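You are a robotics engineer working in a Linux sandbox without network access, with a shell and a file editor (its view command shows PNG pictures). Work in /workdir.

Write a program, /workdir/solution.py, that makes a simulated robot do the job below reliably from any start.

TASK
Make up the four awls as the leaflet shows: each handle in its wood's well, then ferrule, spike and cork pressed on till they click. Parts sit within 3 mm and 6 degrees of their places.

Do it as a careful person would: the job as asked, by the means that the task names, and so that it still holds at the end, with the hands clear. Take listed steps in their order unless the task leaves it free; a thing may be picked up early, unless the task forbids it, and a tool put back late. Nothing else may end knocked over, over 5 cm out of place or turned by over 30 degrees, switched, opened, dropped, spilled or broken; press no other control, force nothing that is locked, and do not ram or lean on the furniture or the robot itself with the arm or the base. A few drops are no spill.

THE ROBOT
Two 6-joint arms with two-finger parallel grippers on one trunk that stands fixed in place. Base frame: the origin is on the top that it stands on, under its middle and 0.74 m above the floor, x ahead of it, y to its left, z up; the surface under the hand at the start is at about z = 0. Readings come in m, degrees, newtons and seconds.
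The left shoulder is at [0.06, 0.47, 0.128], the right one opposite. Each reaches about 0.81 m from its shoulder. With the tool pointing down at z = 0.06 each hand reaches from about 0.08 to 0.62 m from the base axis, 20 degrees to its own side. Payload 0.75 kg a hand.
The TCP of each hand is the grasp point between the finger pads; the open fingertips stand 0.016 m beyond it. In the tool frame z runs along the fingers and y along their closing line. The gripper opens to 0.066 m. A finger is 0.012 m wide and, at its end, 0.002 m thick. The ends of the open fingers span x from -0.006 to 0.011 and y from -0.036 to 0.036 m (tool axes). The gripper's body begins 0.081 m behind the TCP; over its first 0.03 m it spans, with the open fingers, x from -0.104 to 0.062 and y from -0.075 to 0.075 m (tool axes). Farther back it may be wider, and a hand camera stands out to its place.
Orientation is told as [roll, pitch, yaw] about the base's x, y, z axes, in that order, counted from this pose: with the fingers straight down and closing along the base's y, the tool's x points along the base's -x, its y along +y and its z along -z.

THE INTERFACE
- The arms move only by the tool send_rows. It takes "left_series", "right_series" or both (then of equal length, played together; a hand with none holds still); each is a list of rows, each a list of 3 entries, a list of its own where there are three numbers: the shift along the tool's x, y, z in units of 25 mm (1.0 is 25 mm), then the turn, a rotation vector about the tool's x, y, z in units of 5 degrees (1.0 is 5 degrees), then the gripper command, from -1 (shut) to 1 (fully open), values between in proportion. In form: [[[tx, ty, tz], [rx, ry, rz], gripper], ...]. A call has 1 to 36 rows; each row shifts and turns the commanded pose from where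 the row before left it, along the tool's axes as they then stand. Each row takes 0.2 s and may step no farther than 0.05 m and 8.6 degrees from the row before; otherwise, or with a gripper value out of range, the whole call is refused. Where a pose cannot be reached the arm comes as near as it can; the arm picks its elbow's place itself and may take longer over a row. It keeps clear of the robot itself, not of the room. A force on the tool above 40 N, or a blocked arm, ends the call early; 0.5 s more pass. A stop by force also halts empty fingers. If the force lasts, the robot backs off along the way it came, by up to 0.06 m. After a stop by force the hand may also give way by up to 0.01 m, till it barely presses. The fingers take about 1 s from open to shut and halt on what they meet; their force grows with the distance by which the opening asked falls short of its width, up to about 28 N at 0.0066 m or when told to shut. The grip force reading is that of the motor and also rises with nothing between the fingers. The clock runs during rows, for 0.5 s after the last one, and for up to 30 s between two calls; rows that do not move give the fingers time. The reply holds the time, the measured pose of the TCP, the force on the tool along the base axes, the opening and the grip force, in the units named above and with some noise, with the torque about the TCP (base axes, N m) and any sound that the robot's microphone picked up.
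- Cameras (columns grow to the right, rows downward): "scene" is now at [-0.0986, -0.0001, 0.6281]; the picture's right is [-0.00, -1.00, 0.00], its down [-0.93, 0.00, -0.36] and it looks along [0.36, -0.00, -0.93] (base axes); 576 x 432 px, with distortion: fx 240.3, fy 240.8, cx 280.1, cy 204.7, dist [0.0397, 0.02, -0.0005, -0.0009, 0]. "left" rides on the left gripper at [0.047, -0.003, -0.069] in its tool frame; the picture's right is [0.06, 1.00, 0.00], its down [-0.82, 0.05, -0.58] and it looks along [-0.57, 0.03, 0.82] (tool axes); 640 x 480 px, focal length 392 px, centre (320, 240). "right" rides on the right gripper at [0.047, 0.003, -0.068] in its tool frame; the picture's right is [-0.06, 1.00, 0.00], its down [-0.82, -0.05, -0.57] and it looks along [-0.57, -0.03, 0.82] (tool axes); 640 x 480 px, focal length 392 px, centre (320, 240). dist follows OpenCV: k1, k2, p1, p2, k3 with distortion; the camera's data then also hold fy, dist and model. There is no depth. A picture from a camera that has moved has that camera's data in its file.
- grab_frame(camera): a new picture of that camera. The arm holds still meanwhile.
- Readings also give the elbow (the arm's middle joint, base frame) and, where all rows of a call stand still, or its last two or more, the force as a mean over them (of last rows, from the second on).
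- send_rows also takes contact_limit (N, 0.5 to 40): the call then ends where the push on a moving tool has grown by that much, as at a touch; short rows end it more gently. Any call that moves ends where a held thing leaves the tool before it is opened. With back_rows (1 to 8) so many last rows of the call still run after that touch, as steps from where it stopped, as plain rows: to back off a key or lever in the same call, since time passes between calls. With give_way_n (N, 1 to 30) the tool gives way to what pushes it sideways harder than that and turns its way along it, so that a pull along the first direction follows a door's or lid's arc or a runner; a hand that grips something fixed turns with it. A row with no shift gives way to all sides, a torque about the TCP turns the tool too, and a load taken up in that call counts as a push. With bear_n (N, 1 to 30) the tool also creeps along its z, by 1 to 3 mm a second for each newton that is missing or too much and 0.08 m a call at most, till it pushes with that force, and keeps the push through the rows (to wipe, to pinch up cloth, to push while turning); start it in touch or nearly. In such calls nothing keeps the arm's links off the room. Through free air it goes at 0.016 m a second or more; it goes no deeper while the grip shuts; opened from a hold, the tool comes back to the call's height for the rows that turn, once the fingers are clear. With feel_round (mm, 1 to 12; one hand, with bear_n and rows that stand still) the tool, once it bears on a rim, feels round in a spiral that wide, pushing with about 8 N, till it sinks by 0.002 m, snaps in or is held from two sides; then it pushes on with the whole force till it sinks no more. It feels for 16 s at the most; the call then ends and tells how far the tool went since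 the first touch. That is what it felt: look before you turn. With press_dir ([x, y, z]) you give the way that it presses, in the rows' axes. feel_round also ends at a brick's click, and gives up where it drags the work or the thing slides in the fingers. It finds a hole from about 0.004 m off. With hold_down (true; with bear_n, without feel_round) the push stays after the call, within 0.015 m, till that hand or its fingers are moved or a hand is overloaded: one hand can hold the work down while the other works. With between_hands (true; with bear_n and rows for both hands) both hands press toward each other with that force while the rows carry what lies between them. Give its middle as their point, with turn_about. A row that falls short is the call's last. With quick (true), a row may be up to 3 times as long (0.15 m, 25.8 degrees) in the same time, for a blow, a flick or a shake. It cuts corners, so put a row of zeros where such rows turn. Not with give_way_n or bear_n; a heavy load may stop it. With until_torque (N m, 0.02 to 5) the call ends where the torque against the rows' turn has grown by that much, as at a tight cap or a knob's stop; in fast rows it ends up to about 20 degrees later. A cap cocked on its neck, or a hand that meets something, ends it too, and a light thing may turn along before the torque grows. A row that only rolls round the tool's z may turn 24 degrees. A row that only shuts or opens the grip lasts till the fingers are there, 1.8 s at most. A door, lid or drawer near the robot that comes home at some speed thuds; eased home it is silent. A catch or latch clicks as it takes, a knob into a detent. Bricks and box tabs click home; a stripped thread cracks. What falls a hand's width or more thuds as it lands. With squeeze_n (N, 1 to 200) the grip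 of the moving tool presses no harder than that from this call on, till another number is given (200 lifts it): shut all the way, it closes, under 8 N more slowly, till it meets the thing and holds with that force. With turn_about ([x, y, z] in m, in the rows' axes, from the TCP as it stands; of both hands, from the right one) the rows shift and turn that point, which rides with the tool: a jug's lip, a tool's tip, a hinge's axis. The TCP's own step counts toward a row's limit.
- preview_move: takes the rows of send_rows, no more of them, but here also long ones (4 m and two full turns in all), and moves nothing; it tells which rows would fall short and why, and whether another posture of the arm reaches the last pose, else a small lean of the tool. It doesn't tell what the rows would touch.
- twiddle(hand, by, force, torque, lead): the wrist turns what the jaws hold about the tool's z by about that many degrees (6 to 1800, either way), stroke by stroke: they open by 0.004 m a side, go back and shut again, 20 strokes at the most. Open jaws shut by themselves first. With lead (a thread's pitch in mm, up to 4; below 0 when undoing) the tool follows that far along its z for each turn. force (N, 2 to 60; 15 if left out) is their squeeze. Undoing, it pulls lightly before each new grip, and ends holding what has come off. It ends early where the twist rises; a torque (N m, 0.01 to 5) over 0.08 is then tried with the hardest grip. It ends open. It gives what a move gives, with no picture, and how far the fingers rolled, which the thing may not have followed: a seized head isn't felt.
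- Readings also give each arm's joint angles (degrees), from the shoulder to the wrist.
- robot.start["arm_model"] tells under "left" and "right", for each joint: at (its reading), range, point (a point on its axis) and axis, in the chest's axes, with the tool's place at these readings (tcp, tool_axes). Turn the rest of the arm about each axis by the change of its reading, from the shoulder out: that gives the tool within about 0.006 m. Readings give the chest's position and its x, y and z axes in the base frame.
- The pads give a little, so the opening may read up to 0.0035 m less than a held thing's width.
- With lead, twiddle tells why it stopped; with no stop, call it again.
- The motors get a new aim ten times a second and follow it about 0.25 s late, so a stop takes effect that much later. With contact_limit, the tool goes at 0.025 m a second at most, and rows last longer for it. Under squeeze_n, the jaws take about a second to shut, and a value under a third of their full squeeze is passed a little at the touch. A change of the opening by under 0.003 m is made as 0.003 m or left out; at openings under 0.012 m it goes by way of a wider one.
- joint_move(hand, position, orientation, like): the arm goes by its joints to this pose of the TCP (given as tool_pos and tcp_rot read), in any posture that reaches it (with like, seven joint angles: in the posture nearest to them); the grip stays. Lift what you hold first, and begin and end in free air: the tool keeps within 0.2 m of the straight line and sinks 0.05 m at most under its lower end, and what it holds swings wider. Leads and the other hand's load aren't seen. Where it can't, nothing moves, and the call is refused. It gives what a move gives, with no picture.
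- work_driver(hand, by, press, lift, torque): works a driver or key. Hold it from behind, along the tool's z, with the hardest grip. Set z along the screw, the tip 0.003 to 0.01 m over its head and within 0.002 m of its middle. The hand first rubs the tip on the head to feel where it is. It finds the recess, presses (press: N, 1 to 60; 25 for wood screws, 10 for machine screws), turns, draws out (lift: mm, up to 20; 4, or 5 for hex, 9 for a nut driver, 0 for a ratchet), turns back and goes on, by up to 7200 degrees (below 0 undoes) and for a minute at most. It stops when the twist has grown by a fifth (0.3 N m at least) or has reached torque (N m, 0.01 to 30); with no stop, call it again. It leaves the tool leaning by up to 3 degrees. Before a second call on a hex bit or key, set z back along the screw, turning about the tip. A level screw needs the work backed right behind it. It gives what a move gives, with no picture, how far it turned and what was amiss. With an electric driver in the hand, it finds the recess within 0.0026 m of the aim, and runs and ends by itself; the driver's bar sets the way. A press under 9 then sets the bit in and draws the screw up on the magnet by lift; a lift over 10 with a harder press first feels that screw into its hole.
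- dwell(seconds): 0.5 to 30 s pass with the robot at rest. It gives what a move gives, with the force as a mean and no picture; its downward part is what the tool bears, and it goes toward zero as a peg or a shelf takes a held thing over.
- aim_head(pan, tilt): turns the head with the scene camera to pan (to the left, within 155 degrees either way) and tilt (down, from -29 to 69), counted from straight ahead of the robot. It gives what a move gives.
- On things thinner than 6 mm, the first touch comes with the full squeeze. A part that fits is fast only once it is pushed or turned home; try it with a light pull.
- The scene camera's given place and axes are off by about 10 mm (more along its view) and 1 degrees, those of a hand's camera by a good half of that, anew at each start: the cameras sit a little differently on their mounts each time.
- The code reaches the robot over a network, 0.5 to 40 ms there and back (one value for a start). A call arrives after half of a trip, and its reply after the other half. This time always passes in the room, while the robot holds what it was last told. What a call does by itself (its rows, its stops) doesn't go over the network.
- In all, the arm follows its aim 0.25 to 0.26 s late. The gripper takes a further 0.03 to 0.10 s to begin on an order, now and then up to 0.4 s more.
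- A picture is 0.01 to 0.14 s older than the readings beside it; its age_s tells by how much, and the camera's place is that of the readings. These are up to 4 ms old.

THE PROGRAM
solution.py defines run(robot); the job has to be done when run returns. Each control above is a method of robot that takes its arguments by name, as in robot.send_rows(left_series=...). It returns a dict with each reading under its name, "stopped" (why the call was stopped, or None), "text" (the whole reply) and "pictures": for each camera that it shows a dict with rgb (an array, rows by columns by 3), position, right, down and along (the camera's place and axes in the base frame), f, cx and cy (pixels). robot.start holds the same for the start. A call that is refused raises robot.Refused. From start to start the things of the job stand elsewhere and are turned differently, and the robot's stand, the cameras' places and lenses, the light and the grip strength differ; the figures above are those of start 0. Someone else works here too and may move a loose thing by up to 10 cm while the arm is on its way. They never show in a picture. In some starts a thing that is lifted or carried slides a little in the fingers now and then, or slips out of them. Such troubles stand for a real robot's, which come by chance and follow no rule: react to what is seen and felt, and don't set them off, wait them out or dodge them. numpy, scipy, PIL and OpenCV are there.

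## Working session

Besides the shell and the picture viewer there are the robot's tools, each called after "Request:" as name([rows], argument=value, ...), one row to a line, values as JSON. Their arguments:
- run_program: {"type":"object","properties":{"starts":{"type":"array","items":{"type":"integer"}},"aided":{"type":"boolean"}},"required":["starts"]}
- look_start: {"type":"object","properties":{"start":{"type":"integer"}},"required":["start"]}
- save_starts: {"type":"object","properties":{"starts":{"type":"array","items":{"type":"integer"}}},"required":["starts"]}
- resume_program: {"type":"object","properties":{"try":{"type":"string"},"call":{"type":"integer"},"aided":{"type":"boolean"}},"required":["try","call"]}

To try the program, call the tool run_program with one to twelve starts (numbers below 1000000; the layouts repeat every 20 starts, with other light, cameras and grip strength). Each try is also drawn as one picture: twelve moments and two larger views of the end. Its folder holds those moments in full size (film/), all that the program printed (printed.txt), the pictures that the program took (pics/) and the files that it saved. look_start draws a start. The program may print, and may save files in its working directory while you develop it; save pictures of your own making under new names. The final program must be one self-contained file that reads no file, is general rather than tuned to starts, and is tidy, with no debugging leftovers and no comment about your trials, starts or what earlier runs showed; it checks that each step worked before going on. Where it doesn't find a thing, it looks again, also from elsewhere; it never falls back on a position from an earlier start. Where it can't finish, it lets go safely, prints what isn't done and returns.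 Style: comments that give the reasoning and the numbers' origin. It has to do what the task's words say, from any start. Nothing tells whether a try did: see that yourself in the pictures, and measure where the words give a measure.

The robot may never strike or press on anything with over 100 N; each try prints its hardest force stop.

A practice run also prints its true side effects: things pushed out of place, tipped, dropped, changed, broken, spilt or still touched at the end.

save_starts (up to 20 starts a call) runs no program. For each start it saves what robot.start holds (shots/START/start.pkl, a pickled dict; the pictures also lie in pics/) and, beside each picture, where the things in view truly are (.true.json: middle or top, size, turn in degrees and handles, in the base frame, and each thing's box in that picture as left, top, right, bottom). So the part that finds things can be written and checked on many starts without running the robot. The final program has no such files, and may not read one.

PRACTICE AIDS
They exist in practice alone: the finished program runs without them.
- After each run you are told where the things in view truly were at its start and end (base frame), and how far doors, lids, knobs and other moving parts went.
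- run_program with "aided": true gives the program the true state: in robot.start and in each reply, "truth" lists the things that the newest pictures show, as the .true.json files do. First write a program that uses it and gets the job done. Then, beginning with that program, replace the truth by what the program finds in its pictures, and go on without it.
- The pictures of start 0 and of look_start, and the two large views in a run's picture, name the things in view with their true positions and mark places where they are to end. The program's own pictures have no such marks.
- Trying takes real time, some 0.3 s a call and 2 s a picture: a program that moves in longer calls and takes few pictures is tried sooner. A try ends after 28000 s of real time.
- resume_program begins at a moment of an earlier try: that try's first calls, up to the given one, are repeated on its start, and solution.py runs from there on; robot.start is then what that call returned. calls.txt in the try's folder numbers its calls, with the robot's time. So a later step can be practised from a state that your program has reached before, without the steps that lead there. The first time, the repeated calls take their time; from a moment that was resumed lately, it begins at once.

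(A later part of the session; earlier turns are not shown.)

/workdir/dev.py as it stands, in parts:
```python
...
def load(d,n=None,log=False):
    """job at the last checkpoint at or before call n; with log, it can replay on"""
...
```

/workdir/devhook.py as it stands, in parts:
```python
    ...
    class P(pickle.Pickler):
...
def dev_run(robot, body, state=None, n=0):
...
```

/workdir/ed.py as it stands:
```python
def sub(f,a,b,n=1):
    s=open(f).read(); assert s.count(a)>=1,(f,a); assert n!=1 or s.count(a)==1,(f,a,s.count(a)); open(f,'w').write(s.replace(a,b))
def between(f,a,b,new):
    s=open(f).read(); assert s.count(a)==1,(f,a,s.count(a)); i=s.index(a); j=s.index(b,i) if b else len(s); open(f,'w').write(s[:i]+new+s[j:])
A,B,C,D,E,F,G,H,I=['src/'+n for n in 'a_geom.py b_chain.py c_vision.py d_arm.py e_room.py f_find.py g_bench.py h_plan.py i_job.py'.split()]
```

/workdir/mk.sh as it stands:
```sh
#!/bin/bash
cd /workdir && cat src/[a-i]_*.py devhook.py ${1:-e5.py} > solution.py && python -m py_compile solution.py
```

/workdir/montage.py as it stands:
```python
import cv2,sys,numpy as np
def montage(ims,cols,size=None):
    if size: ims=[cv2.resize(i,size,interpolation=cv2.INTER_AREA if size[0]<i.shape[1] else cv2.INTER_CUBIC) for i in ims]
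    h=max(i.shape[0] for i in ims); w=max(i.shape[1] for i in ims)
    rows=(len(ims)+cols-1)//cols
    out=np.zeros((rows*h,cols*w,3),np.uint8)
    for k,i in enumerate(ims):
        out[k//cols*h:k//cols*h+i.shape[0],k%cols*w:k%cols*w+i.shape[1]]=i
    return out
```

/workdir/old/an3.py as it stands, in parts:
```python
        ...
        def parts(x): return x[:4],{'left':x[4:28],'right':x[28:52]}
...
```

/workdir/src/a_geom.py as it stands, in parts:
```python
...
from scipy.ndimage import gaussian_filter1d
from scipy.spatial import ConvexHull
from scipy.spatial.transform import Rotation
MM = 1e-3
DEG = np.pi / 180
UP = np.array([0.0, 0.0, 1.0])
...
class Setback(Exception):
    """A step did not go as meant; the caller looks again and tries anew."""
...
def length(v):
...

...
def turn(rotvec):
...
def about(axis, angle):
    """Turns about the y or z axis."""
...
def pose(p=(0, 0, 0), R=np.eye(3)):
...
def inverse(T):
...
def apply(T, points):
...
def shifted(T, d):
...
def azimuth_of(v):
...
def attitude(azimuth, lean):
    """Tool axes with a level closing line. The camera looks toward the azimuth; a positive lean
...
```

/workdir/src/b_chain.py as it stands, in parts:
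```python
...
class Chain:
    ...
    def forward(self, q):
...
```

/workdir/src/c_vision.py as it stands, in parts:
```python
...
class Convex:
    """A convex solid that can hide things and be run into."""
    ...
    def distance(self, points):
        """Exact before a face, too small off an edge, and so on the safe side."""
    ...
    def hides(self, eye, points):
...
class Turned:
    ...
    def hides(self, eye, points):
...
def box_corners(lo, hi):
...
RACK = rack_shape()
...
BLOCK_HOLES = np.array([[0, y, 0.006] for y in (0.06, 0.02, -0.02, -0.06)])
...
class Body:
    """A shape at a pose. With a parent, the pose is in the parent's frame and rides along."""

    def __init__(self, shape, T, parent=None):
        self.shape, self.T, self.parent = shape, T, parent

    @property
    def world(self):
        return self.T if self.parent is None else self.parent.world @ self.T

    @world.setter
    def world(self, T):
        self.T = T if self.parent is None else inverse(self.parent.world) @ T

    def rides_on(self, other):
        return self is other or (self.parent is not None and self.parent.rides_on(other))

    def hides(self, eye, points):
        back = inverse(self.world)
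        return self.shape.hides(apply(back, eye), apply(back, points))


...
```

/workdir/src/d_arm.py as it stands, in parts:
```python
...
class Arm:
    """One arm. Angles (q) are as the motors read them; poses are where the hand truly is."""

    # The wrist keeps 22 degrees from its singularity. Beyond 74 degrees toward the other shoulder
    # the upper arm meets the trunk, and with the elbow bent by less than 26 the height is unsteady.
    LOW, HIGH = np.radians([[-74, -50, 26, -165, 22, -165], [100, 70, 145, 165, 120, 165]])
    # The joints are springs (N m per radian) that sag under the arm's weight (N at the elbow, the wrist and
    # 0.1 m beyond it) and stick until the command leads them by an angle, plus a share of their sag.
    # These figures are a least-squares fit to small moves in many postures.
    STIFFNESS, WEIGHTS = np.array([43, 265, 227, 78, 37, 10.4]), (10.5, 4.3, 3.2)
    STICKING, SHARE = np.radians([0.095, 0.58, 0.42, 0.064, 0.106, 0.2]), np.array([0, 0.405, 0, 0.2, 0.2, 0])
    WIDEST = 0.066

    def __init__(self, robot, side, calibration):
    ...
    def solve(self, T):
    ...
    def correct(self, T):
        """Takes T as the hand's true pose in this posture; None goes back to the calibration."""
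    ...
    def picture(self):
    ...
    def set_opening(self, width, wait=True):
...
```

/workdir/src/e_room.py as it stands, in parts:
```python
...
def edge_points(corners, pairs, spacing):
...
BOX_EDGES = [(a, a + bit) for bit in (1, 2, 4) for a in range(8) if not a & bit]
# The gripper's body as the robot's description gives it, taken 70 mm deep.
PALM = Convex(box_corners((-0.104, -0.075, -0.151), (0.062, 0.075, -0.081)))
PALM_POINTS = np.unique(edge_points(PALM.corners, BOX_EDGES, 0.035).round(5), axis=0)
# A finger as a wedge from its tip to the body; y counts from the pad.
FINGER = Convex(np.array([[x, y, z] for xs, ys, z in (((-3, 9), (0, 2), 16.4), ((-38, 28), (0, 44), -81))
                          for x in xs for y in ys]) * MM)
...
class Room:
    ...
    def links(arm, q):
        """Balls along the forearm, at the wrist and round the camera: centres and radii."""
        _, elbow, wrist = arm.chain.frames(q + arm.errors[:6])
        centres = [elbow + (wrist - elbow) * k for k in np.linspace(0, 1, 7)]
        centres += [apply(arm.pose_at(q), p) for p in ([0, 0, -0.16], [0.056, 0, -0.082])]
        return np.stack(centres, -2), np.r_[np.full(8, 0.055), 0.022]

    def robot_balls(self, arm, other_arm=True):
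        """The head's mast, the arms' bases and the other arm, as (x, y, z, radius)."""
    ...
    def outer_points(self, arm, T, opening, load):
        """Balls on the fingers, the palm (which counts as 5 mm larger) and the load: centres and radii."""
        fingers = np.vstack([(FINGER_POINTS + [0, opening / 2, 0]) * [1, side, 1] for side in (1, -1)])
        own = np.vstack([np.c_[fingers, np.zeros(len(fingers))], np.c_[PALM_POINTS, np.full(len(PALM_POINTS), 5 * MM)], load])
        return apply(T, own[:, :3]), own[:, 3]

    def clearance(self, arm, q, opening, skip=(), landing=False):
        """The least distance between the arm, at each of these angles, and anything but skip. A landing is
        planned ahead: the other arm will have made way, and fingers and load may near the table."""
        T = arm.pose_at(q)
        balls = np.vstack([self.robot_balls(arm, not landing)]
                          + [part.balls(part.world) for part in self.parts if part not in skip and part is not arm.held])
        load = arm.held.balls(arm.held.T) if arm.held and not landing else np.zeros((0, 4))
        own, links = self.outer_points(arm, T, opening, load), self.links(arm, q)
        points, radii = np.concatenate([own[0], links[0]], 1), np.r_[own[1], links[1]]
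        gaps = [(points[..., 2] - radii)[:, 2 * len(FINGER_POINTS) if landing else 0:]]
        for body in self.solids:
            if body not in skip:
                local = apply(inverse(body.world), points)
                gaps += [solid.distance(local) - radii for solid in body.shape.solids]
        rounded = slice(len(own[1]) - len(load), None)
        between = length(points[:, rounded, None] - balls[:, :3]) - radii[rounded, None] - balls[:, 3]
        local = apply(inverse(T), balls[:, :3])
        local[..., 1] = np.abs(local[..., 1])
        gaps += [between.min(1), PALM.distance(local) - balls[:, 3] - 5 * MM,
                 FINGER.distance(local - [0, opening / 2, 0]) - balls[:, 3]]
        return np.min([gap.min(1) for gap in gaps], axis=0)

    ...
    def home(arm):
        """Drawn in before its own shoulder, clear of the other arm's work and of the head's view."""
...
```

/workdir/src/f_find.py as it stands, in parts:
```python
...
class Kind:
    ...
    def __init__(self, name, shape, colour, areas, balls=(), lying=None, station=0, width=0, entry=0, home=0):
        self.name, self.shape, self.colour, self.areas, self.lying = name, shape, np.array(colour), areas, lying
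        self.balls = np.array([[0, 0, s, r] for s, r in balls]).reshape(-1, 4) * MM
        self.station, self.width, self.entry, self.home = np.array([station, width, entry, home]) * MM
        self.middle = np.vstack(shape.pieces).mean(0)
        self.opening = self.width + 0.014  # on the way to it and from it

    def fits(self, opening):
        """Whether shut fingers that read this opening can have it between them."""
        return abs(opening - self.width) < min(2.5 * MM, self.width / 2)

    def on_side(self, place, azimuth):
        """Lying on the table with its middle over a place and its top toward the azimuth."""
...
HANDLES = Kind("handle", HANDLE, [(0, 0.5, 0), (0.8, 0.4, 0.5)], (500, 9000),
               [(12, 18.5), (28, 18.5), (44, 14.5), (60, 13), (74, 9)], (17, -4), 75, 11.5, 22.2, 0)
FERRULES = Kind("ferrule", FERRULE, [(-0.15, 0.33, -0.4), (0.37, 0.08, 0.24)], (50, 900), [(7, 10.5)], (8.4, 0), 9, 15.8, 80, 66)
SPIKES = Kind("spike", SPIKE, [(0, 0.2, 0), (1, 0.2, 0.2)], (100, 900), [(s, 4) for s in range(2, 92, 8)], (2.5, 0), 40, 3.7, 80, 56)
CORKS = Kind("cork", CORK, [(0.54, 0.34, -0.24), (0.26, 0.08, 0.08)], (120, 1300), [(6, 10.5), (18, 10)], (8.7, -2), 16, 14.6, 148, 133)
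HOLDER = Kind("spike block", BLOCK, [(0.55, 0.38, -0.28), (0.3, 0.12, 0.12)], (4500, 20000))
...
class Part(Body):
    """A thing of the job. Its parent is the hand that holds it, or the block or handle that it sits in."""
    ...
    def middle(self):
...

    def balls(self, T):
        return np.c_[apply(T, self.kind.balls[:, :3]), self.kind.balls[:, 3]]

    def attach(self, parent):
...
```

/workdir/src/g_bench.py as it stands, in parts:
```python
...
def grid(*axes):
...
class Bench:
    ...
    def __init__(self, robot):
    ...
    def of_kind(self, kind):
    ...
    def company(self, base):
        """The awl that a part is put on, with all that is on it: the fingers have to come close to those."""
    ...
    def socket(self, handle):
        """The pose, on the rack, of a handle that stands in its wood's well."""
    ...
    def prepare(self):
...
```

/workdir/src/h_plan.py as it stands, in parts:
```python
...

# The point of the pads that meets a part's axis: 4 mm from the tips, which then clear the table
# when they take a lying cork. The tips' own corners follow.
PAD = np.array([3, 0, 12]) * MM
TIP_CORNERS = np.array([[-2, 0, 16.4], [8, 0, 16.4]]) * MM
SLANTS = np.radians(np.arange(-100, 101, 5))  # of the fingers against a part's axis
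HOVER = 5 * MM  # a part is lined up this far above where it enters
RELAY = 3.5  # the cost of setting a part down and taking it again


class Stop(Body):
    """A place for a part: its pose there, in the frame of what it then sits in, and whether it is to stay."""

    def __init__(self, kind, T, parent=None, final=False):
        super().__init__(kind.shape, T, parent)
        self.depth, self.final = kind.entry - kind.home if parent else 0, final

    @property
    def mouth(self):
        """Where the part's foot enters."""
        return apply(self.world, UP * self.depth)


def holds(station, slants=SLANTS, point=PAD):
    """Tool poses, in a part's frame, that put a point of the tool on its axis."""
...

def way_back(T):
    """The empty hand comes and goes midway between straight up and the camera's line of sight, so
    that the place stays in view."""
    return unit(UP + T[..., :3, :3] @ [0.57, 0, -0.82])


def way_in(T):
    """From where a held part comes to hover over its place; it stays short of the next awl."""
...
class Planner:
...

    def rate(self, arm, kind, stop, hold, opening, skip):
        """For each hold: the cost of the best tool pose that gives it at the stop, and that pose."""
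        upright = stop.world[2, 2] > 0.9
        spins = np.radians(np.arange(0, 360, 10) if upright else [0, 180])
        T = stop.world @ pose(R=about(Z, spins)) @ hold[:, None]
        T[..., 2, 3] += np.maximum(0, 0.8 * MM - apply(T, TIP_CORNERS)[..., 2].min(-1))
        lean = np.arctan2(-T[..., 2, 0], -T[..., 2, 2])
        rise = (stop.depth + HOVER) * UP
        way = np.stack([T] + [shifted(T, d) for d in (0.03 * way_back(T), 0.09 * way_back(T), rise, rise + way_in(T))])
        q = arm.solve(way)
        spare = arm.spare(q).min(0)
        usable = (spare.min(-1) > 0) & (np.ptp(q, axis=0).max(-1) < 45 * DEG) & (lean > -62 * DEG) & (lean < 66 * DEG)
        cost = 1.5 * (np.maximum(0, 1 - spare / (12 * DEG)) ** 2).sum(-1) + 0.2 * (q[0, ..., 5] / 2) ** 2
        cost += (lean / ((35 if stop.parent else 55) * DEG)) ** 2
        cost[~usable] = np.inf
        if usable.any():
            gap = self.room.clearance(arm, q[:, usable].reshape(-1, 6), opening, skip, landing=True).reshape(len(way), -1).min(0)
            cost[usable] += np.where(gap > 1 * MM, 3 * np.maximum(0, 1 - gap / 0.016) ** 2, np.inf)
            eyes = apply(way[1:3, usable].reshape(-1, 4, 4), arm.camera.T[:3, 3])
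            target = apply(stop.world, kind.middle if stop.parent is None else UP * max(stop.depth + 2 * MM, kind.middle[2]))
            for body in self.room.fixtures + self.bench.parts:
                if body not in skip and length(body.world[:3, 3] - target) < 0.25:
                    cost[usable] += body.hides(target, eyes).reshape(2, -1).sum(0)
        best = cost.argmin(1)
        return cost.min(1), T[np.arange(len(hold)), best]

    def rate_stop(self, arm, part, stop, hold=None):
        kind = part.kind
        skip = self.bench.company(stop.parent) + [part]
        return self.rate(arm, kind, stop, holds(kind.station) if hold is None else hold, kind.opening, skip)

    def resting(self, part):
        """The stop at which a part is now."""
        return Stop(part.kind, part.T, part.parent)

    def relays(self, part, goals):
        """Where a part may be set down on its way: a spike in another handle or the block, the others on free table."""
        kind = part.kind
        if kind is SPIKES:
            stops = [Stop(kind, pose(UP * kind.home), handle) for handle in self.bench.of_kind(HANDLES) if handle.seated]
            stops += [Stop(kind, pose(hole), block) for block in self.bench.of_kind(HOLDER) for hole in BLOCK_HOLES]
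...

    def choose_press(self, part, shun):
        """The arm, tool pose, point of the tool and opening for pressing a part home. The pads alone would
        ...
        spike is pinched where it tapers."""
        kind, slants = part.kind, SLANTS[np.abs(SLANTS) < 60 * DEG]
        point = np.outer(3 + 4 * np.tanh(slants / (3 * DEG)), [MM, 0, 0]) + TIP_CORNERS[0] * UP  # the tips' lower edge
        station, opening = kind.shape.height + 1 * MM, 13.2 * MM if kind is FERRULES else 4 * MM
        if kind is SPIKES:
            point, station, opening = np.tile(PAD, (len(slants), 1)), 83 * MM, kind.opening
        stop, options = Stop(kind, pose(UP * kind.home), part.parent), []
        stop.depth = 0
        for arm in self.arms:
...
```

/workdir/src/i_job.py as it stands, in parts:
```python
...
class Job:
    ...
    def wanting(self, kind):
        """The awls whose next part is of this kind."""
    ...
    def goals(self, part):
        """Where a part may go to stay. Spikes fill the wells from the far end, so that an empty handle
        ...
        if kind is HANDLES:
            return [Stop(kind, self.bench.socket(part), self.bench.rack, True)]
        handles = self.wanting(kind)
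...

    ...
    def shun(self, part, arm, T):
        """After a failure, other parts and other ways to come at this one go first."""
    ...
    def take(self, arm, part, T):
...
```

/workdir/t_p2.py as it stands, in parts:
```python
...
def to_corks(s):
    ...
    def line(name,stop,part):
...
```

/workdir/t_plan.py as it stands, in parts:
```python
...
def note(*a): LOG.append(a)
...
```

View /workdir/runs/029_start6/pics/000_scene.png

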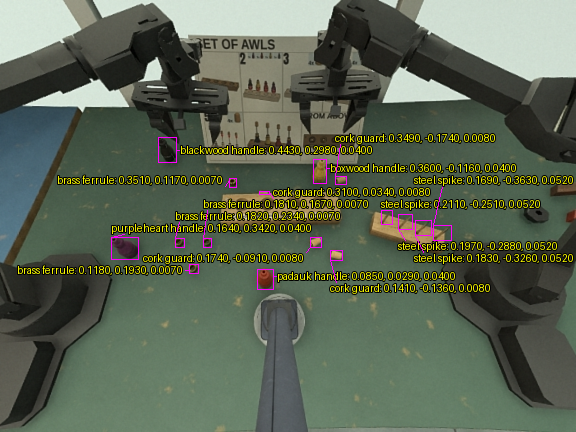

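View /workdir/v/map.png

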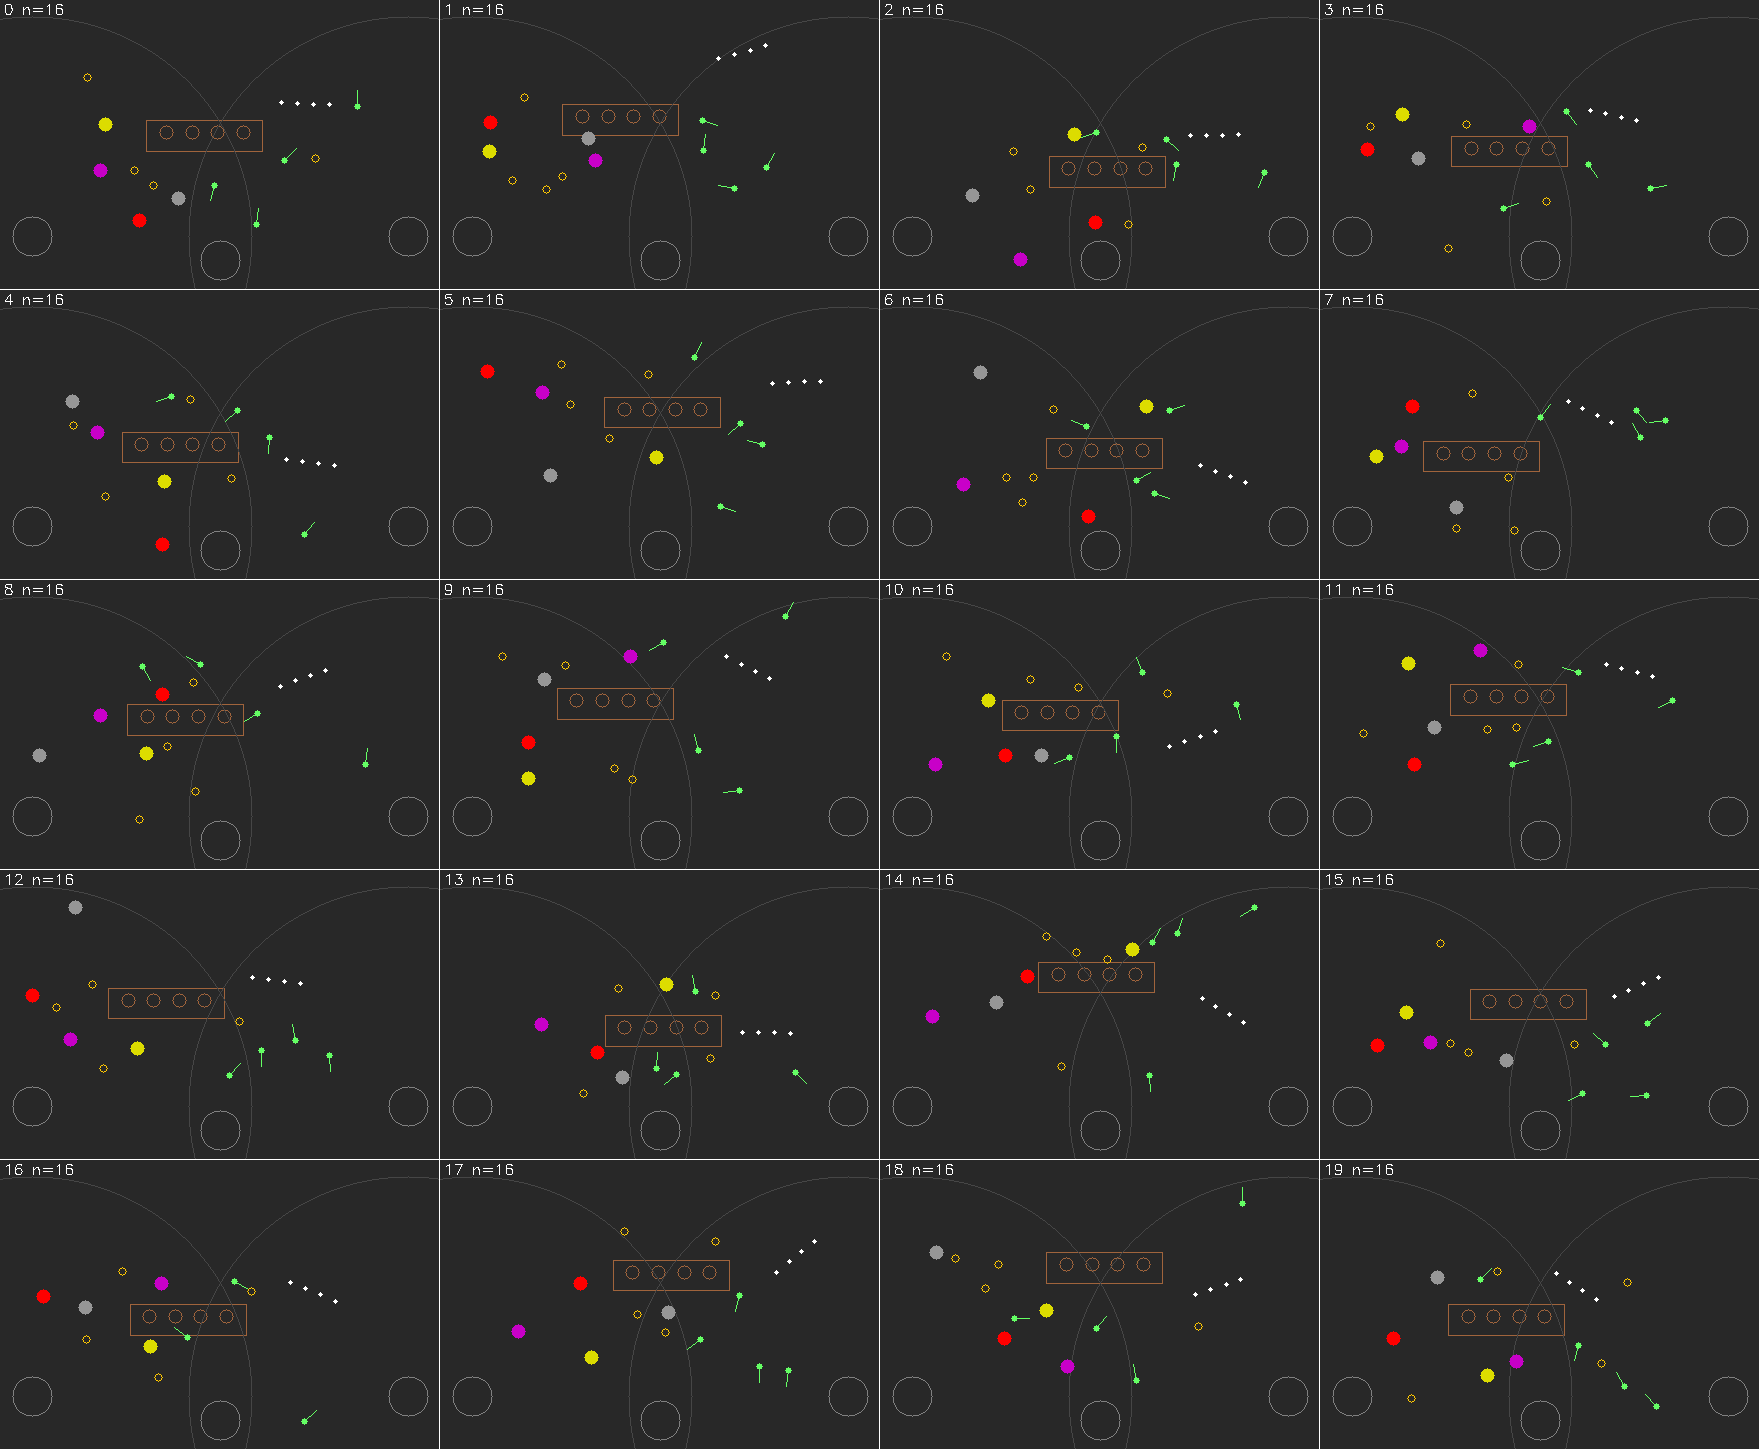

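```bash
cd /workdir; cat > e8.py <<'EOF'
def run(robot):
    def body(job):
        b = job.bench; b.prepare(); L, R = b.arms; out = []
        def go(arm, T):
            T = arm.chain.forward(arm.solve(T)); ang = Rotation.from_matrix(T[:3, :3] @ attitude(0, 0)).as_euler("xyz", degrees=True)
            arm.take(job.robot.joint_move(hand=arm.side, position=T[:3, 3].tolist(), orientation=ang.tolist())); arm.correct(None)
        def snap():
            p = R.picture(); out.append((p.rgb.astype('u1'), p.camera.world, p.f, p.centre, L.hand.T, L.opening))
        L.set_opening(0.028)
        # right camera looks level toward +y
        Rr = attitude(-np.pi / 2, -125 * DEG + 0 * DEG)
        Rr = attitude(np.pi / 2, 55 * DEG)
        go(R, pose([0.25, -0.12, 0.33], Rr))
        eye = R.camera.world[:3, 3]; note('eye', eye * 1e3, R.camera.world[:3, 2])
        for T in (pose(eye + [0, 0.27, -0.05], attitude(0, 0)), pose(eye + [0, 0.27, -0.05], attitude(-np.pi / 2, 0)),
                  pose(eye + [0, 0.19, 0.03], attitude(-np.pi / 2, 90 * DEG)), pose(eye + [0, 0.19, 0.05], attitude(-np.pi / 2, 90 * DEG) @ about(Z, np.pi / 2))):
            try: go(L, T); snap()
            except robot.Refused as e: print(e)
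        pickle.dump(out, open('palm.pkl', 'wb'))
    dev_run(robot, body)
EOF
sed -i '/-125 \* DEG/d' e8.py; ./mk.sh e8.py
```

```text
(no output)
```

Request:
run_program(starts=[0], aided=true)

```text
start 0: the program ran to its end; ended at 98 s after 51 calls; force stops 0; side effects: none; picture: runs/030_start0/film.png
truly, at the start (base frame, m): blackwood handle middle [0.153, 0.104, 0.04], turned 146.0 degrees; boxwood handle middle [0.339, 0.286, 0.04], turned 69.0 degrees; padauk handle middle [0.1, 0.201, 0.04], turned -155.0 degrees; purpleheart handle middle [0.224, 0.299, 0.04], turned 80.0 degrees; brass ferrule middle [0.456, 0.331, 0.007], turned -29.0 degrees; steel spike middle [0.394, -0.154, 0.052], turned 87.0 degrees; cork guard middle [0.25, -0.162, 0.008], turned -45.0 degrees; brass ferrule middle [0.187, 0.167, 0.007], turned -120.0 degrees; steel spike middle [0.392, -0.194, 0.052], turned 87.0 degrees; cork guard middle [0.385, -0.344, 0.008], turned 2.0 degrees; brass ferrule middle [0.223, 0.214, 0.007], turned -41.0 degrees; steel spike middle [0.39, -0.234, 0.052], turned 87.0 degrees; cork guard middle [0.088, -0.091, 0.008], turned -7.0 degrees; brass ferrule middle [0.253, -0.239, 0.007], turned 32.0 degrees; steel spike middle [0.389, -0.274, 0.052], turned 87.0 degrees; cork guard middle [0.187, 0.014, 0.008], turned 167.0 degrees
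truly, at the end (base frame, m): blackwood handle middle [0.153, 0.104, 0.04], turned 146.0 degrees; boxwood handle middle [0.339, 0.286, 0.04], turned 69.0 degrees; padauk handle middle [0.1, 0.201, 0.04], turned -155.0 degrees; purpleheart handle middle [0.224, 0.299, 0.04], turned 80.0 degrees; brass ferrule middle [0.456, 0.331, 0.007], turned -29.0 degrees; steel spike middle [0.394, -0.154, 0.052], turned 87.0 degrees; cork guard middle [0.25, -0.162, 0.008], turned -45.0 degrees; brass ferrule middle [0.187, 0.167, 0.007], turned -120.0 degrees; steel spike middle [0.392, -0.194, 0.052], turned 87.0 degrees; cork guard middle [0.385, -0.344, 0.008], turned 2.0 degrees; brass ferrule middle [0.223, 0.214, 0.007], turned -41.0 degrees; steel spike middle [0.39, -0.234, 0.052], turned 87.0 degrees; cork guard middle [0.088, -0.091, 0.008], turned -7.0 degrees; brass ferrule middle [0.253, -0.239, 0.007], turned 32.0 degrees; steel spike middle [0.389, -0.274, 0.052], turned 87.0 degrees; cork guard middle [0.187, 0.014, 0.008], turned 167.0 degrees
```

```bash
cd /workdir; tail -8 runs/030_start0/printed.txt | cut -c1-200; cat > t_palm.py <<'EOF'
from dev import *
out=pickle.load(open('runs/030_start0/palm.pkl','rb')); ims=[]
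boxes=eval(sys.argv[1]) if len(sys.argv)>1 else [((-104,-75,-151),(62,75,-81))]
for rgb,cam,f,c,T,op in out:
    im=np.clip((rgb[:,:,::-1]/255.)**0.6*255,0,255).astype('u1').copy()
    def pr(p):
        x=apply(inverse(cam),apply(T,p)); return x[:,:2]/x[:,2:]*f+c
    for (lo,hi),col in zip(boxes,[(0,0,255),(0,200,0),(255,0,0),(255,0,255)]):
        px=pr(box_corners(lo,hi)*MM)
        for a,b in BOX_EDGES: cv2.line(im,tuple(px[a].round().astype(int).tolist()),tuple(px[b].round().astype(int).tolist()),col,1)
    for s in (1,-1):
        px=pr((FINGER.corners+[0,op/2,0])*[1,s,1])
        for a,b in BOX_EDGES+[]: pass
        cv2.polylines(im,[cv2.convexHull(px.round().astype(np.int32))],True,(0,255,255))
    ims.append(im[::-1,::-1].copy())
cv2.imwrite('v/m.png',montage(ims,2))
EOF
python t_palm.py "[((-38,-75,-151),(38,75,-81)),((-104,-28,-151),(0,28,-81)),((32,-15,-100),(62,15,-60))]"
```

```text
[35] cal right 4 -82.00 20.00 0.26 [-1.6 -0.7 -0.8 -0.0  0.3 -0.0]
[37] cal right 5 -40.00 20.00 0.26 [ 0.4  0.5  0.2  0.0 -0.1  0.1]
[39] cal right 6 -110.00 30.00 0.30 [-0.6  0.1 -0.5 -0.1 -0.1  0.1]
[41] cal right 7 -82.00 0.00 0.22 [ 0.1  0.1 -0.2  0.0 -0.0 -0.1]
[41] woods ['BLACKWOOD', 'BOXWOOD', 'PADAUK', 'PURPLEHEART'] rack [317.8  40.5  32.2  -0.4] leaflet [143.2  42.9 -32.2]
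[43] eye [ 247.6 -206.6  321.9] [ 0.0  1.0 -0.0]
spent 63 of 69 s, cpu 6, calls 51, t 98
                                                                                                                                                                                                        
```

View /workdir/v/m.png

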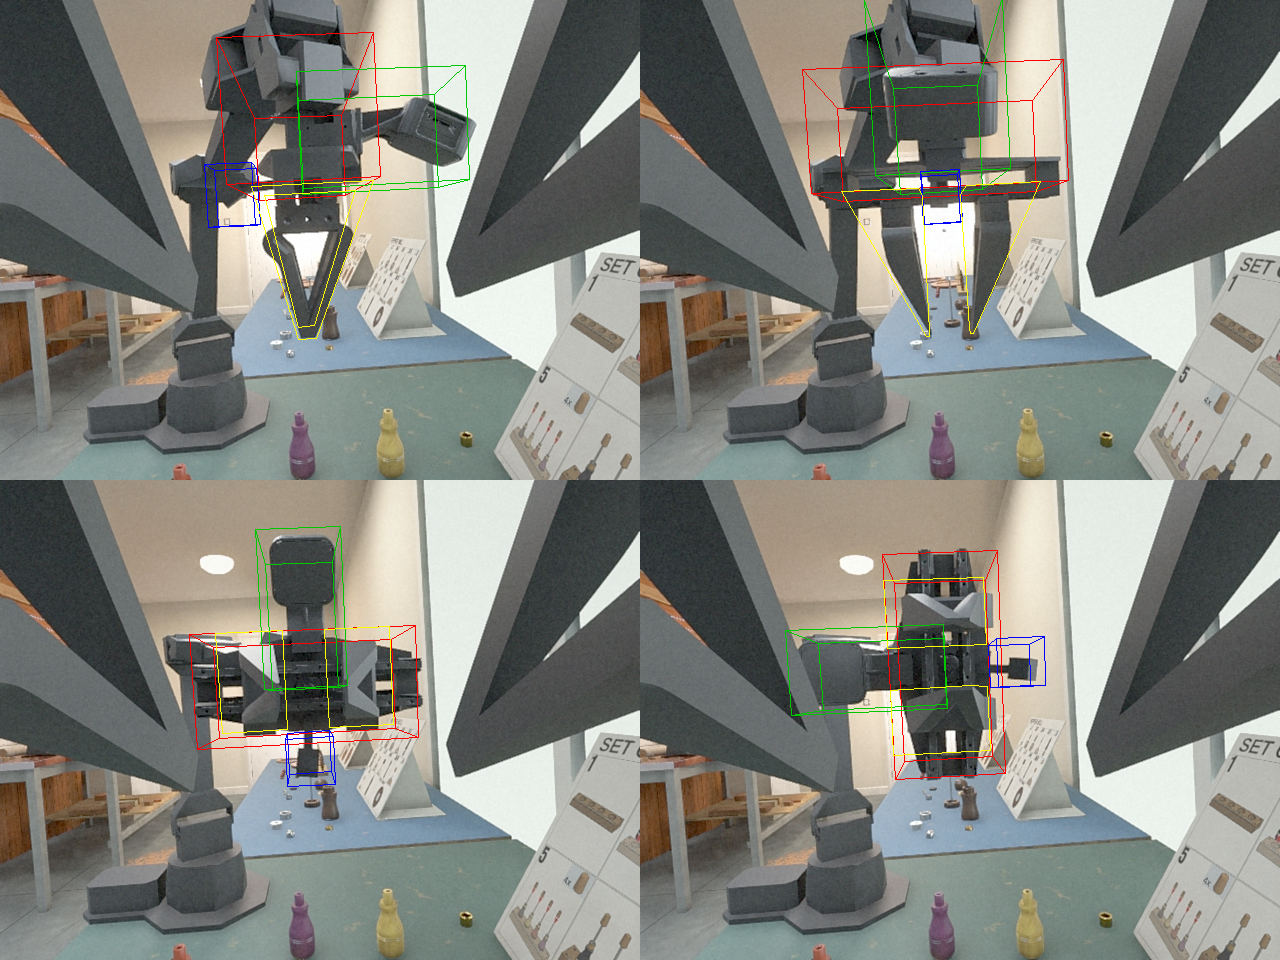

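```bash
cd /workdir; cp -r src old/src_0530; cat > p1.py <<'EOF'
from ed import *
between(E,"# The gripper's body as","# A finger as a wedge",'''# The gripper's body, measured in one hand's pictures of the other: a bar that carries the fingers, and a block
# that stands out opposite the camera.
PALM = [Convex(box_corners(*ends) * MM) for ends in (((-35, -75, -151), (32, 75, -77)), ((-106, -25, -151), (0, 25, -88)))]
PALM_POINTS = np.unique(np.vstack([edge_points(box.corners, BOX_EDGES, 0.04) for box in PALM]).round(5), axis=0)
''')
sub(E,"((-38, 28), (0, 44), -81)","((-38, 31), (0, 40), -77)")
sub(E,"[0.056, 0, -0.082]","[0.052, 0, -0.078]")
sub(E,"np.r_[np.full(8, 0.055), 0.022]","np.r_[np.full(8, 0.055), 0.02]")
sub(E,"the palm (which counts as 5 mm larger)","the palm (which counts as 3 mm larger)")
sub(E,"np.full(len(PALM_POINTS), 5 * MM)","np.full(len(PALM_POINTS), 3 * MM)")
sub(E,'''        gaps += [between.min(1), PALM.distance(local) - balls[:, 3] - 5 * MM,
                 FINGER.distance(local - [0, opening / 2, 0]) - balls[:, 3]]
''','''        gaps += [between.min(1), FINGER.distance(local - [0, opening / 2, 0]) - balls[:, 3]]
        gaps += [box.distance(local) - balls[:, 3] - 3 * MM for box in PALM]
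''')
sub(D,"Beyond 74 degrees toward","Beyond 76 degrees toward")
sub(D,"[[-74, -50,","[[-75.5, -50,")
EOF
python p1.py; cat > t_time.py <<'EOF'
from t_p2 import *
import cProfile,pstats
job=to_corks(6); b=job.bench; P=job.planner; part=b.of_kind(CORKS)[0]
g=job.goals(part)[1]
pr=cProfile.Profile(); pr.enable()
for i in range(5): c=P.rate_stop(b.arms[0],part,g)
pr.disable(); pstats.Stats(pr).sort_stats('tottime').print_stats(8)
EOF
python t_time.py | head -24 | cut -c1-150
```

```text
         15336 function calls (14966 primitive calls) in 1.007 seconds

   Ordered by: internal time
   List reduced from 145 to 8 due to restriction <8>

   ncalls  tottime  percall  cumtime  percall filename:lineno(function)
      520    0.346    0.001    0.346    0.001 {method 'reduce' of 'numpy.ufunc' objects}
        5    0.186    0.037    0.950    0.190 <string>:850(clearance)
       45    0.154    0.003    0.304    0.007 <string>:163(distance)
      260    0.138    0.001    0.139    0.001 <string>:55(apply)
      145    0.014    0.000    0.015    0.000 <string>:34(about)
       20    0.011    0.001    0.024    0.001 <string>:113(frames)
        5    0.011    0.002    1.006    0.201 <string>:1521(rate)
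```

```bash
cd /workdir; cat > p2.py <<'EOF'
from ed import *
between(H,"# The point of the pads","class Stop",'''# The point of the pads that meets a part's axis: 4 mm from the tips, which then clear the table
# when they take a lying cork.
PAD, TIP = np.array([[3, 0, 12], [3, 0, 16.4]]) * MM
SLANTS = np.radians(np.arange(-150, 151, 5))  # of the fingers against a part's axis
SPINS = pose(R=about(Z, np.radians(np.arange(0, 360, 10))))  # of the hand round that axis
HOVER = 5 * MM  # a part is lined up this far above where it enters
RELAY = 3.5  # the cost of setting a part down and taking it again


''')
between(H,"def way_back","def way_back",'''def off_table(T, opening):
    """Tool poses, raised where need be for the fingertips (10 by 2 mm) to clear the table."""
    lowest = apply(T, TIP)[..., 2] - np.abs(T[..., 2, :2]) @ [5 * MM, opening / 2 + 2 * MM]
    return shifted(T, np.maximum(0, 0.8 * MM - lowest)[..., None] * UP)


''')
between(H,"    def rate(self","    def choose_press",'''    def rate(self, arm, kind, stop, hold, opening, skip):
        """For each hold: the cost of the best tool pose that gives it at the stop, and that pose. The closing line
        stays within 11 degrees of level. Leaning more than some 60 degrees, the wrist cannot line a part up."""
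        T = off_table(stop.world @ SPINS @ hold[:, None], opening)
        lean, roll = np.arctan2(-T[..., 2, 0], -T[..., 2, 2]), np.abs(T[..., 2, 1])
        cost = (lean / ((35 if stop.parent else 55) * DEG)) ** 2 + (roll / 0.2) ** 2
        cost[(roll > 0.2) | (lean < -62 * DEG) | (lean > 66 * DEG)] = np.inf
        cost[cost < np.inf] += self.rate_poses(arm, kind, stop, T[cost < np.inf], opening, skip)
        return cost.min(1), T[np.arange(len(hold)), cost.argmin(1)]

    def rate_poses(self, arm, kind, stop, T, opening, skip):
        """What counts against tool poses and the ways to them: joints near their limits, little room, a hidden stop."""
        rise = (stop.depth + HOVER) * UP
        way = np.stack([T] + [shifted(T, d) for d in (0.03 * way_back(T), 0.09 * way_back(T), rise, rise + way_in(T))])
        q = arm.solve(way)
        spare = arm.spare(q).min(0)
        cost = 1.5 * (np.maximum(0, 1 - spare / SOFT_LIMITS) ** 2).sum(-1) + 0.2 * (q[0, :, 5] / 2) ** 2
        usable = (spare.min(-1) > 0) & (np.ptp(q, axis=0).max(-1) < 45 * DEG)
        gap = np.where(usable, 1.0, 0)
        for angles in q:
            usable = gap > 1 * MM
            if not usable.any():
                return np.inf
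            gap[usable] = np.minimum(gap[usable], self.room.clearance(arm, angles[usable], opening, skip, landing=True))
        eyes = apply(way[1:3, usable].reshape(-1, 4, 4), arm.camera.T[:3, 3])
        target = apply(stop.world, kind.middle if stop.parent is None else UP * max(stop.depth + 2 * MM, kind.middle[2]))
        for body in self.room.fixtures + self.bench.parts:
            if body not in skip and length(body.world[:3, 3] - target) < 0.25:
                cost[usable] += body.hides(target, eyes).reshape(2, -1).sum(0)
        return cost + np.where(gap > 1 * MM, 3 * np.maximum(0, 1 - gap / 0.016) ** 2, np.inf)

    def rate_stops(self, part, stops):
        """Costs and tool poses by stop, arm and hold. A cork that lies along a wall is taken by its ends."""
        kind, rated = part.kind, []
        grips = [(holds(kind.station), kind.width, 0)]
        if kind is CORKS:
            R = turn(np.radians([[90, 0, 0], [-90, 0, 0]])) @ attitude(0, 0)
            grips.append((pose(kind.shape.height / 2 * UP - R @ PAD, R), kind.shape.height, 0.5))
        for stop in stops:
            skip = self.bench.company(stop.parent) + [part]
            for arm in self.arms:
                for hold, width, extra in grips:
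                    cost, T = self.rate(arm, kind, stop, hold, width + GAPE, skip)
                    rated.append((cost + extra, T))
        costs, poses = (np.concatenate(column) for column in zip(*rated))
        return costs.reshape(len(stops), 2, -1), poses.reshape(len(stops), 2, -1, 4, 4)

    @staticmethod
    def resting(part):
        """The stop at which a part is now."""
        return Stop(part.kind, part.T, part.parent)

    def relays(self, part, goals):
        """Where a part may be set down on its way: a spike in another handle or the block, the others on free table."""
        kind = part.kind
        if kind is SPIKES:
            stops = [Stop(kind, pose(UP * kind.home), handle) for handle in self.bench.of_kind(HANDLES) if handle.seated]
            stops += [Stop(kind, pose(hole), block) for block in self.bench.of_kind(HOLDER) for hole in BLOCK_HOLES]
            taken = self.bench.of_kind(SPIKES) + goals
            return [stop for stop in stops if all(length(stop.world[:3, 3] - other.world[:3, 3]) > 0.015 for other in taken)]
        spots = np.pad(grid(np.arange(0.1, 0.5, 0.0125), np.arange(-0.35, 0.4, 0.0125)), ((0, 0), (0, 1)))
        balls = np.vstack([self.room.robot_balls(None, False)] + [other.balls(other.world) for other in self.bench.parts if other is not part])
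        free = (length(spots[:, None, :2] - balls[:, :2]) - balls[:, 3]).min(1)
        for body in self.room.solids:
            free = np.min([free] + [solid.distance(apply(inverse(body.world), spots + 0.015 * UP)) for solid in body.shape.solids], axis=0)
        # Roomy spots near the middle, where both arms reach, come first; each further one keeps its distance.
        cost, stops = length(spots - [0.24, 0, 0]) + 3 * np.maximum(0, 0.06 - free) + 9 * (free < 0.035), []
        for count in range(18 if kind is CORKS else 8):
            spot = spots[cost.argmin()]
            cost += 9 * (length(spots - spot) < 0.04 + 0.004 * count)
            if count < 8:
                stops.append(Stop(kind, pose(spot)))
            if kind is CORKS:
                stops += [Stop(kind, kind.on_side(spot, a)) for a in np.radians(np.arange(15 * (count % 2), 360, 30))]
        return stops

    @staticmethod
    def onward(costs, ends, passable):
        """Shortest ways through stops. costs: by stop, arm and hold. ends: by goal and stop, what it costs to be left
        there. Returns what is still to pay for each goal once a part is at each stop, and in each arm and hold."""
        remains = ends
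        for _ in range(3):
            in_hand = (costs[passable] + remains[:, passable, None, None]).min(1, initial=np.inf)
            remains = np.minimum(ends, RELAY + (costs + in_hand[:, None]).min((2, 3)))
        return remains, in_hand

    def prospects(self, parts, goals, relays, early):
        """For like parts: costs and tool poses for taking each, and what onward tells for the parts and the relays.
        Early means that the spikes have yet to go on: they will be in the way, and till then only relays are open."""
        def rate_all(others):
            rated = [self.rate_stops(part, [self.resting(part)]) for part in parts if not part.held] + [self.rate_stops(parts[0], others)]
            return (np.concatenate(column) for column in zip(*rated))

        first = sum(not part.held for part in parts)
        awls = [Part(kind, pose(UP * kind.home), goal.parent) for goal in goals for kind in (SPIKES, CORKS) if early]
        self.bench.parts += awls
        costs, poses = rate_all(relays + goals)
        del self.bench.parts[len(self.bench.parts) - len(awls):]
        ends = np.where(np.eye(len(costs))[-len(goals):], 0, np.inf)
        remains, in_hand = self.onward(costs, ends, slice(first, None))
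        if early and relays:
            costs, poses = rate_all(relays)
            remains, in_hand = self.onward(costs, remains[:, :len(costs)], slice(first, None))
        return costs[:first], poses[:first], remains, in_hand

    def choose_grip(self, parts, goals, shun, early=False):
        """Pairs parts with goals so that all of them cost least, and returns the cheapest pair with an arm and a tool pose.
        shun tells what to add for a part, an arm and tool poses, since such a grip has failed. If early, only a part
        that is better moved now than later is returned, or else None."""
        suits = np.array([[goal.wood == part.wood for goal in goals] for part in parts])
        for relays in ([], None):
            relays = self.relays(parts[0], goals) if relays is None else relays
            costs, poses, remains, in_hand = self.prospects(parts, goals, relays, early)
            costs = costs + [[shun(part, arm, T) for arm, T in zip(self.arms, both)] for part, both in zip(parts, poses)]
            totals = np.where(suits[..., None, None], costs[:, None] + in_hand, np.inf)
            best = totals.min((2, 3))
            stays = remains[:, :len(parts)].T - RELAY if early else best
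            pairs = list(zip(*linear_sum_assignment(np.minimum(stays, 100))))
            if early and relays:
                pairs = [pair for pair in pairs if best[pair] < np.inf and best[pair] <= stays[pair] + 1e-6]
            elif max(stays[pair] for pair in pairs) < RELAY + 1:
                break
        note('costs', np.minimum(stays, 99).ravel(), len(relays))  #D
        if early and not (relays and pairs):
            return None
        p, g = min(pairs, key=best.__getitem__)
        if best[p, g] == np.inf:
            raise Setback("no grip was within reach")
        a, h = np.unravel_index(totals[p, g].argmin(), totals.shape[2:])
        note('plan', parts[p].kind.name, parts[p].middle / MM, self.arms[a].side, '%.2f' % best[p, g], np.r_[5 * h - 150, costs[p, a, h]], 'to', goals[g].world[:2, 3] / MM)  #D
        return parts[p], goals[g], self.arms[a], poses[p, a, h]

    def choose_stop(self, arm, goal, early=False):
        """Where the held part goes next on its way to a goal, and the tool's pose there. Without a goal, any relay will do."""
        part = arm.held
        hold = inverse(part.T)
        hold = pose(R=about(Z, np.pi / 2 - azimuth_of(hold[:3, 1]))) @ hold  # so that one spin is exactly level

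        def option(stop, remains):
            cost, T = self.rate(arm, part.kind, stop, hold[None], arm.opening + GAPE, self.bench.company(stop.parent) + [part])
            return cost[0] + min(remains, 50), stop, T[0]

        options = [option(goal, 0) if goal and not early else (np.inf,)]
        if options[0][0] > RELAY + 0.5:
            relays = self.relays(part, [goal] if goal else [])
            remains = self.prospects([part], [goal], relays, early)[2][0] if goal else np.zeros(len(relays))
            options += map(option, relays, remains)
        cost, *choice = min(options, key=lambda option: option[0])
        if cost == np.inf:
            raise Setback("there was no place within reach for the " + part.kind.name)
        note('stop', choice[0].final, choice[0].world[:3, 3] / MM, choice[0].world[:3, 2], '%.2f' % cost, 'q', arm.solve(choice[1]) / DEG)  #D
        return choice

''')
sub(H,"[MM, 0, 0]) + TIP_CORNERS[0] * UP","[MM, 0, 0]) + TIP")
sub(H,"np.outer(3 + 4 * np.tanh(","np.outer(4 * np.tanh(")
sub(H,"83 * MM, kind.opening","83 * MM, kind.width + GAPE")
sub(H,'''    def __init__(self, kind, T, parent=None, final=False):
        super().__init__(kind.shape, T, parent)
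        self.depth, self.final = kind.entry - kind.home if parent else 0, final
''','''    def __init__(self, kind, T, parent=None, final=False, wood=None):
        super().__init__(kind.shape, T, parent)
        self.depth, self.final, self.wood = kind.entry - kind.home if parent else 0, final, wood
''')
sub(H,"RELAY = 3.5 ","GAPE = 14 * MM  # the fingers come and go this much wider than their grip\nSOFT_LIMITS = np.radians([4, 12, 12, 12, 12, 12])  # joints are better kept this far inside their limits\nRELAY = 3.5 ")
sub(A,"from scipy.spatial import","from scipy.optimize import linear_sum_assignment\nfrom scipy.spatial import")
sub(F,'''        self.opening = self.width + 0.014  # on the way to it and from it

    def fits(self, opening):
        """Whether shut fingers that read this opening can have it between them."""
        return abs(opening - self.width) < min(2.5 * MM, self.width / 2)
''','')
sub(F,'''    def balls(self, T):''','''    @property
    def held(self):
        return self.parent is not None and self.parent.parent is None and not isinstance(self.parent, Part) and self.parent.shape is not RACK

    def endwise(self, T):
        """Whether a tool at this pose closes along its axis."""
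        return abs(T[:3, 1] @ self.world[:3, 2]) > 0.7

    def width(self, T):
        """The opening that is read when a tool at this pose has shut on it; the pads give by 1.5 mm."""
        return self.shape.height - 1.5 * MM if self.endwise(T) else self.kind.width

    def balls(self, T):''')
sub(I,"self.bench.rack, True)]","self.bench.rack, True, part.wood)]")
EOF
python p2.py; cat > t_plan.py <<'EOF'
from dev import *
LOG=[]
def note(*a): LOG.append(a)
import dev; dev.note=note
def layout(s):
    job=load('%s_start%d'%('027' if s<10 else '028',s)); b=job.bench
    if s==16:
        t=[t for r in pickle.load(open('runs/028_start16/log.pkl','rb')).values() for t in r[2].get('truth') or [] if t['centre'][:2]==[0.307,0.028]][0]
        b.parts.append(Part(CORKS,CORKS.on_side(np.array([0.3055,0.030,0.008]),(t['yaw'])*DEG)))
    if s==11: b.parts.remove(b.of_kind(CORKS)[-1])
    if s==14: b.block.T=shifted(b.block.T,[0.009,0.015,0])
    for a in b.arms: a.q=b.room.home(a); a.correct(None); a.opening=0.03
    return job
def sim(job,routes=True,steps=None):
    b=job.bench; P=job.planner; out=[]
    for k,early in steps or [(HANDLES,0),(FERRULES,0),(CORKS,1),(SPIKES,0),(CORKS,0)]:
        out.append('|')
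        for it in range(14):
            todo=[p for p in b.of_kind(k) if not p.seated]
            if not todo: break
            goals=[job.goals(p)[0] for p in todo] if k is HANDLES else [Stop(k,pose(UP*k.home),h,True) for h in b.of_kind(HANDLES)] if early else job.goals(todo[0])
            try: r=P.choose_grip(todo,goals,lambda p,a,T:np.zeros(len(T)),early)
            except Setback as e: out.append('FAIL %s %s'%(k.name,[(p.middle[:2]*1e3).round().astype(int).tolist() for p in todo])); 
            else:
                if r is None: break
                part,g,arm,T=r
                c=float(LOG[-1][4]); r='e'*int(part.endwise(T)); w=part.width(T)
                def route(T):
                    try: b.room.route(arm,arm.solve(T)); return ''
                    except Setback: return 'R!'
                    finally: arm.q=arm.solve(T); arm.correct(None)
                arm.opening=w+GAPE
                if routes: r+=route(shifted(T,0.09*way_back(T)))
                arm.q=arm.solve(T); arm.correct(None); depth=P.resting(part).depth; part.attach(arm.hand); arm.held=part; arm.opening=w
                arm.q=arm.solve(shifted(T,(depth+HOVER)*UP+way_in(T))); arm.correct(None)
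                try: stop,T2=P.choose_stop(arm,g,early)
                except Setback: out.append('NOSTOP'); b.parts.remove(part); arm.held=None; continue
                if routes: r+=route(shifted(T2,(stop.depth+HOVER)*UP+way_in(T2)))
                part.parent=stop.parent; part.T=stop.T; part.seated=stop.final; arm.held=None; arm.opening=w+GAPE
                arm.q=arm.solve(shifted(T2,0.06*way_back(T2))); arm.correct(None)
                out.append('%s%.1f%s%s'%(arm.side[0],c,'' if stop.final else '^' if part.upright and k is CORKS else '>',r))
                if stop.final and k is not HANDLES:
                    try: P.choose_press(part,lambda *a:0); pc=min(x[2] for x in LOG[-2:]); out[-1]+='/%.1f'%pc if pc>1 else ''
                    except Setback: out[-1]+='/NOPRESS'
                    part.clicked=True
                if routes and route(arm.chain.forward(b.room.home(arm))): out[-1]+='H!'
                arm.q=b.room.home(arm); arm.correct(None)
                continue
            if early: break
            for p,h in zip(todo,job.wanting(k) if k is not HANDLES else todo):
                if k is HANDLES: p.parent,p.T=b.rack,b.socket(p)
                else: p.parent,p.T,p.clicked=h,pose(UP*k.home),True
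                p.seated=True
    return ' '.join(out)
if __name__=='__main__':
    for s in map(int,sys.argv[1:]):
        t=time.time(); job=layout(s); print(s,(job.bench.rack.T[:2,3]*1e3).round().astype(int),sim(job),'t%.0f'%(time.time()-t),flush=True)
EOF
export OMP_NUM_THREADS=1 OPENBLAS_NUM_THREADS=1; (python t_plan.py 6 0 > v/a.txt 2>&1 & python t_plan.py 2 16 > v/b.txt 2>&1; wait); cat v/a.txt v/b.txt | tail -30
```

```text
6 [264  -9] | l0.0 r0.0 l1.3 l1.3 | l0.0 l0.0 l0.2 l0.6 | r8.7> l9.0> r9.2>e | r1.1 r0.4 r0.1 r0.4 | r2.8 l2.8 r3.4 FAIL cork [[305, 34]] t167
0 [318  41] | l0.0 l0.1 l0.3 l0.3 | r0.0 l0.0 l0.0 l0.3 | l7.7> | r2.4 r0.8 r0.2 r0.1 | r2.9 r3.0 r3.1 r4.9 t89
2 [216 -10] | l0.0 l0.0 l1.5 l2.4 | l0.0 l0.0 r0.2 r1.9 | r8.9>e l9.4> r10.8>e | r0.6 r0.1 r0.1 r0.0 | l2.8 r2.8 r3.2 r7.1 t146
16 [266  91] | l0.0 l0.0 l0.0 l0.0 | l0.0 l0.2 r0.2 l0.4 | l10.7>e | r3.4 r1.4 r0.4 r0.0 | l3.2 r4.7 FAIL cork [[205, 83], [-5, -210]] t101
```

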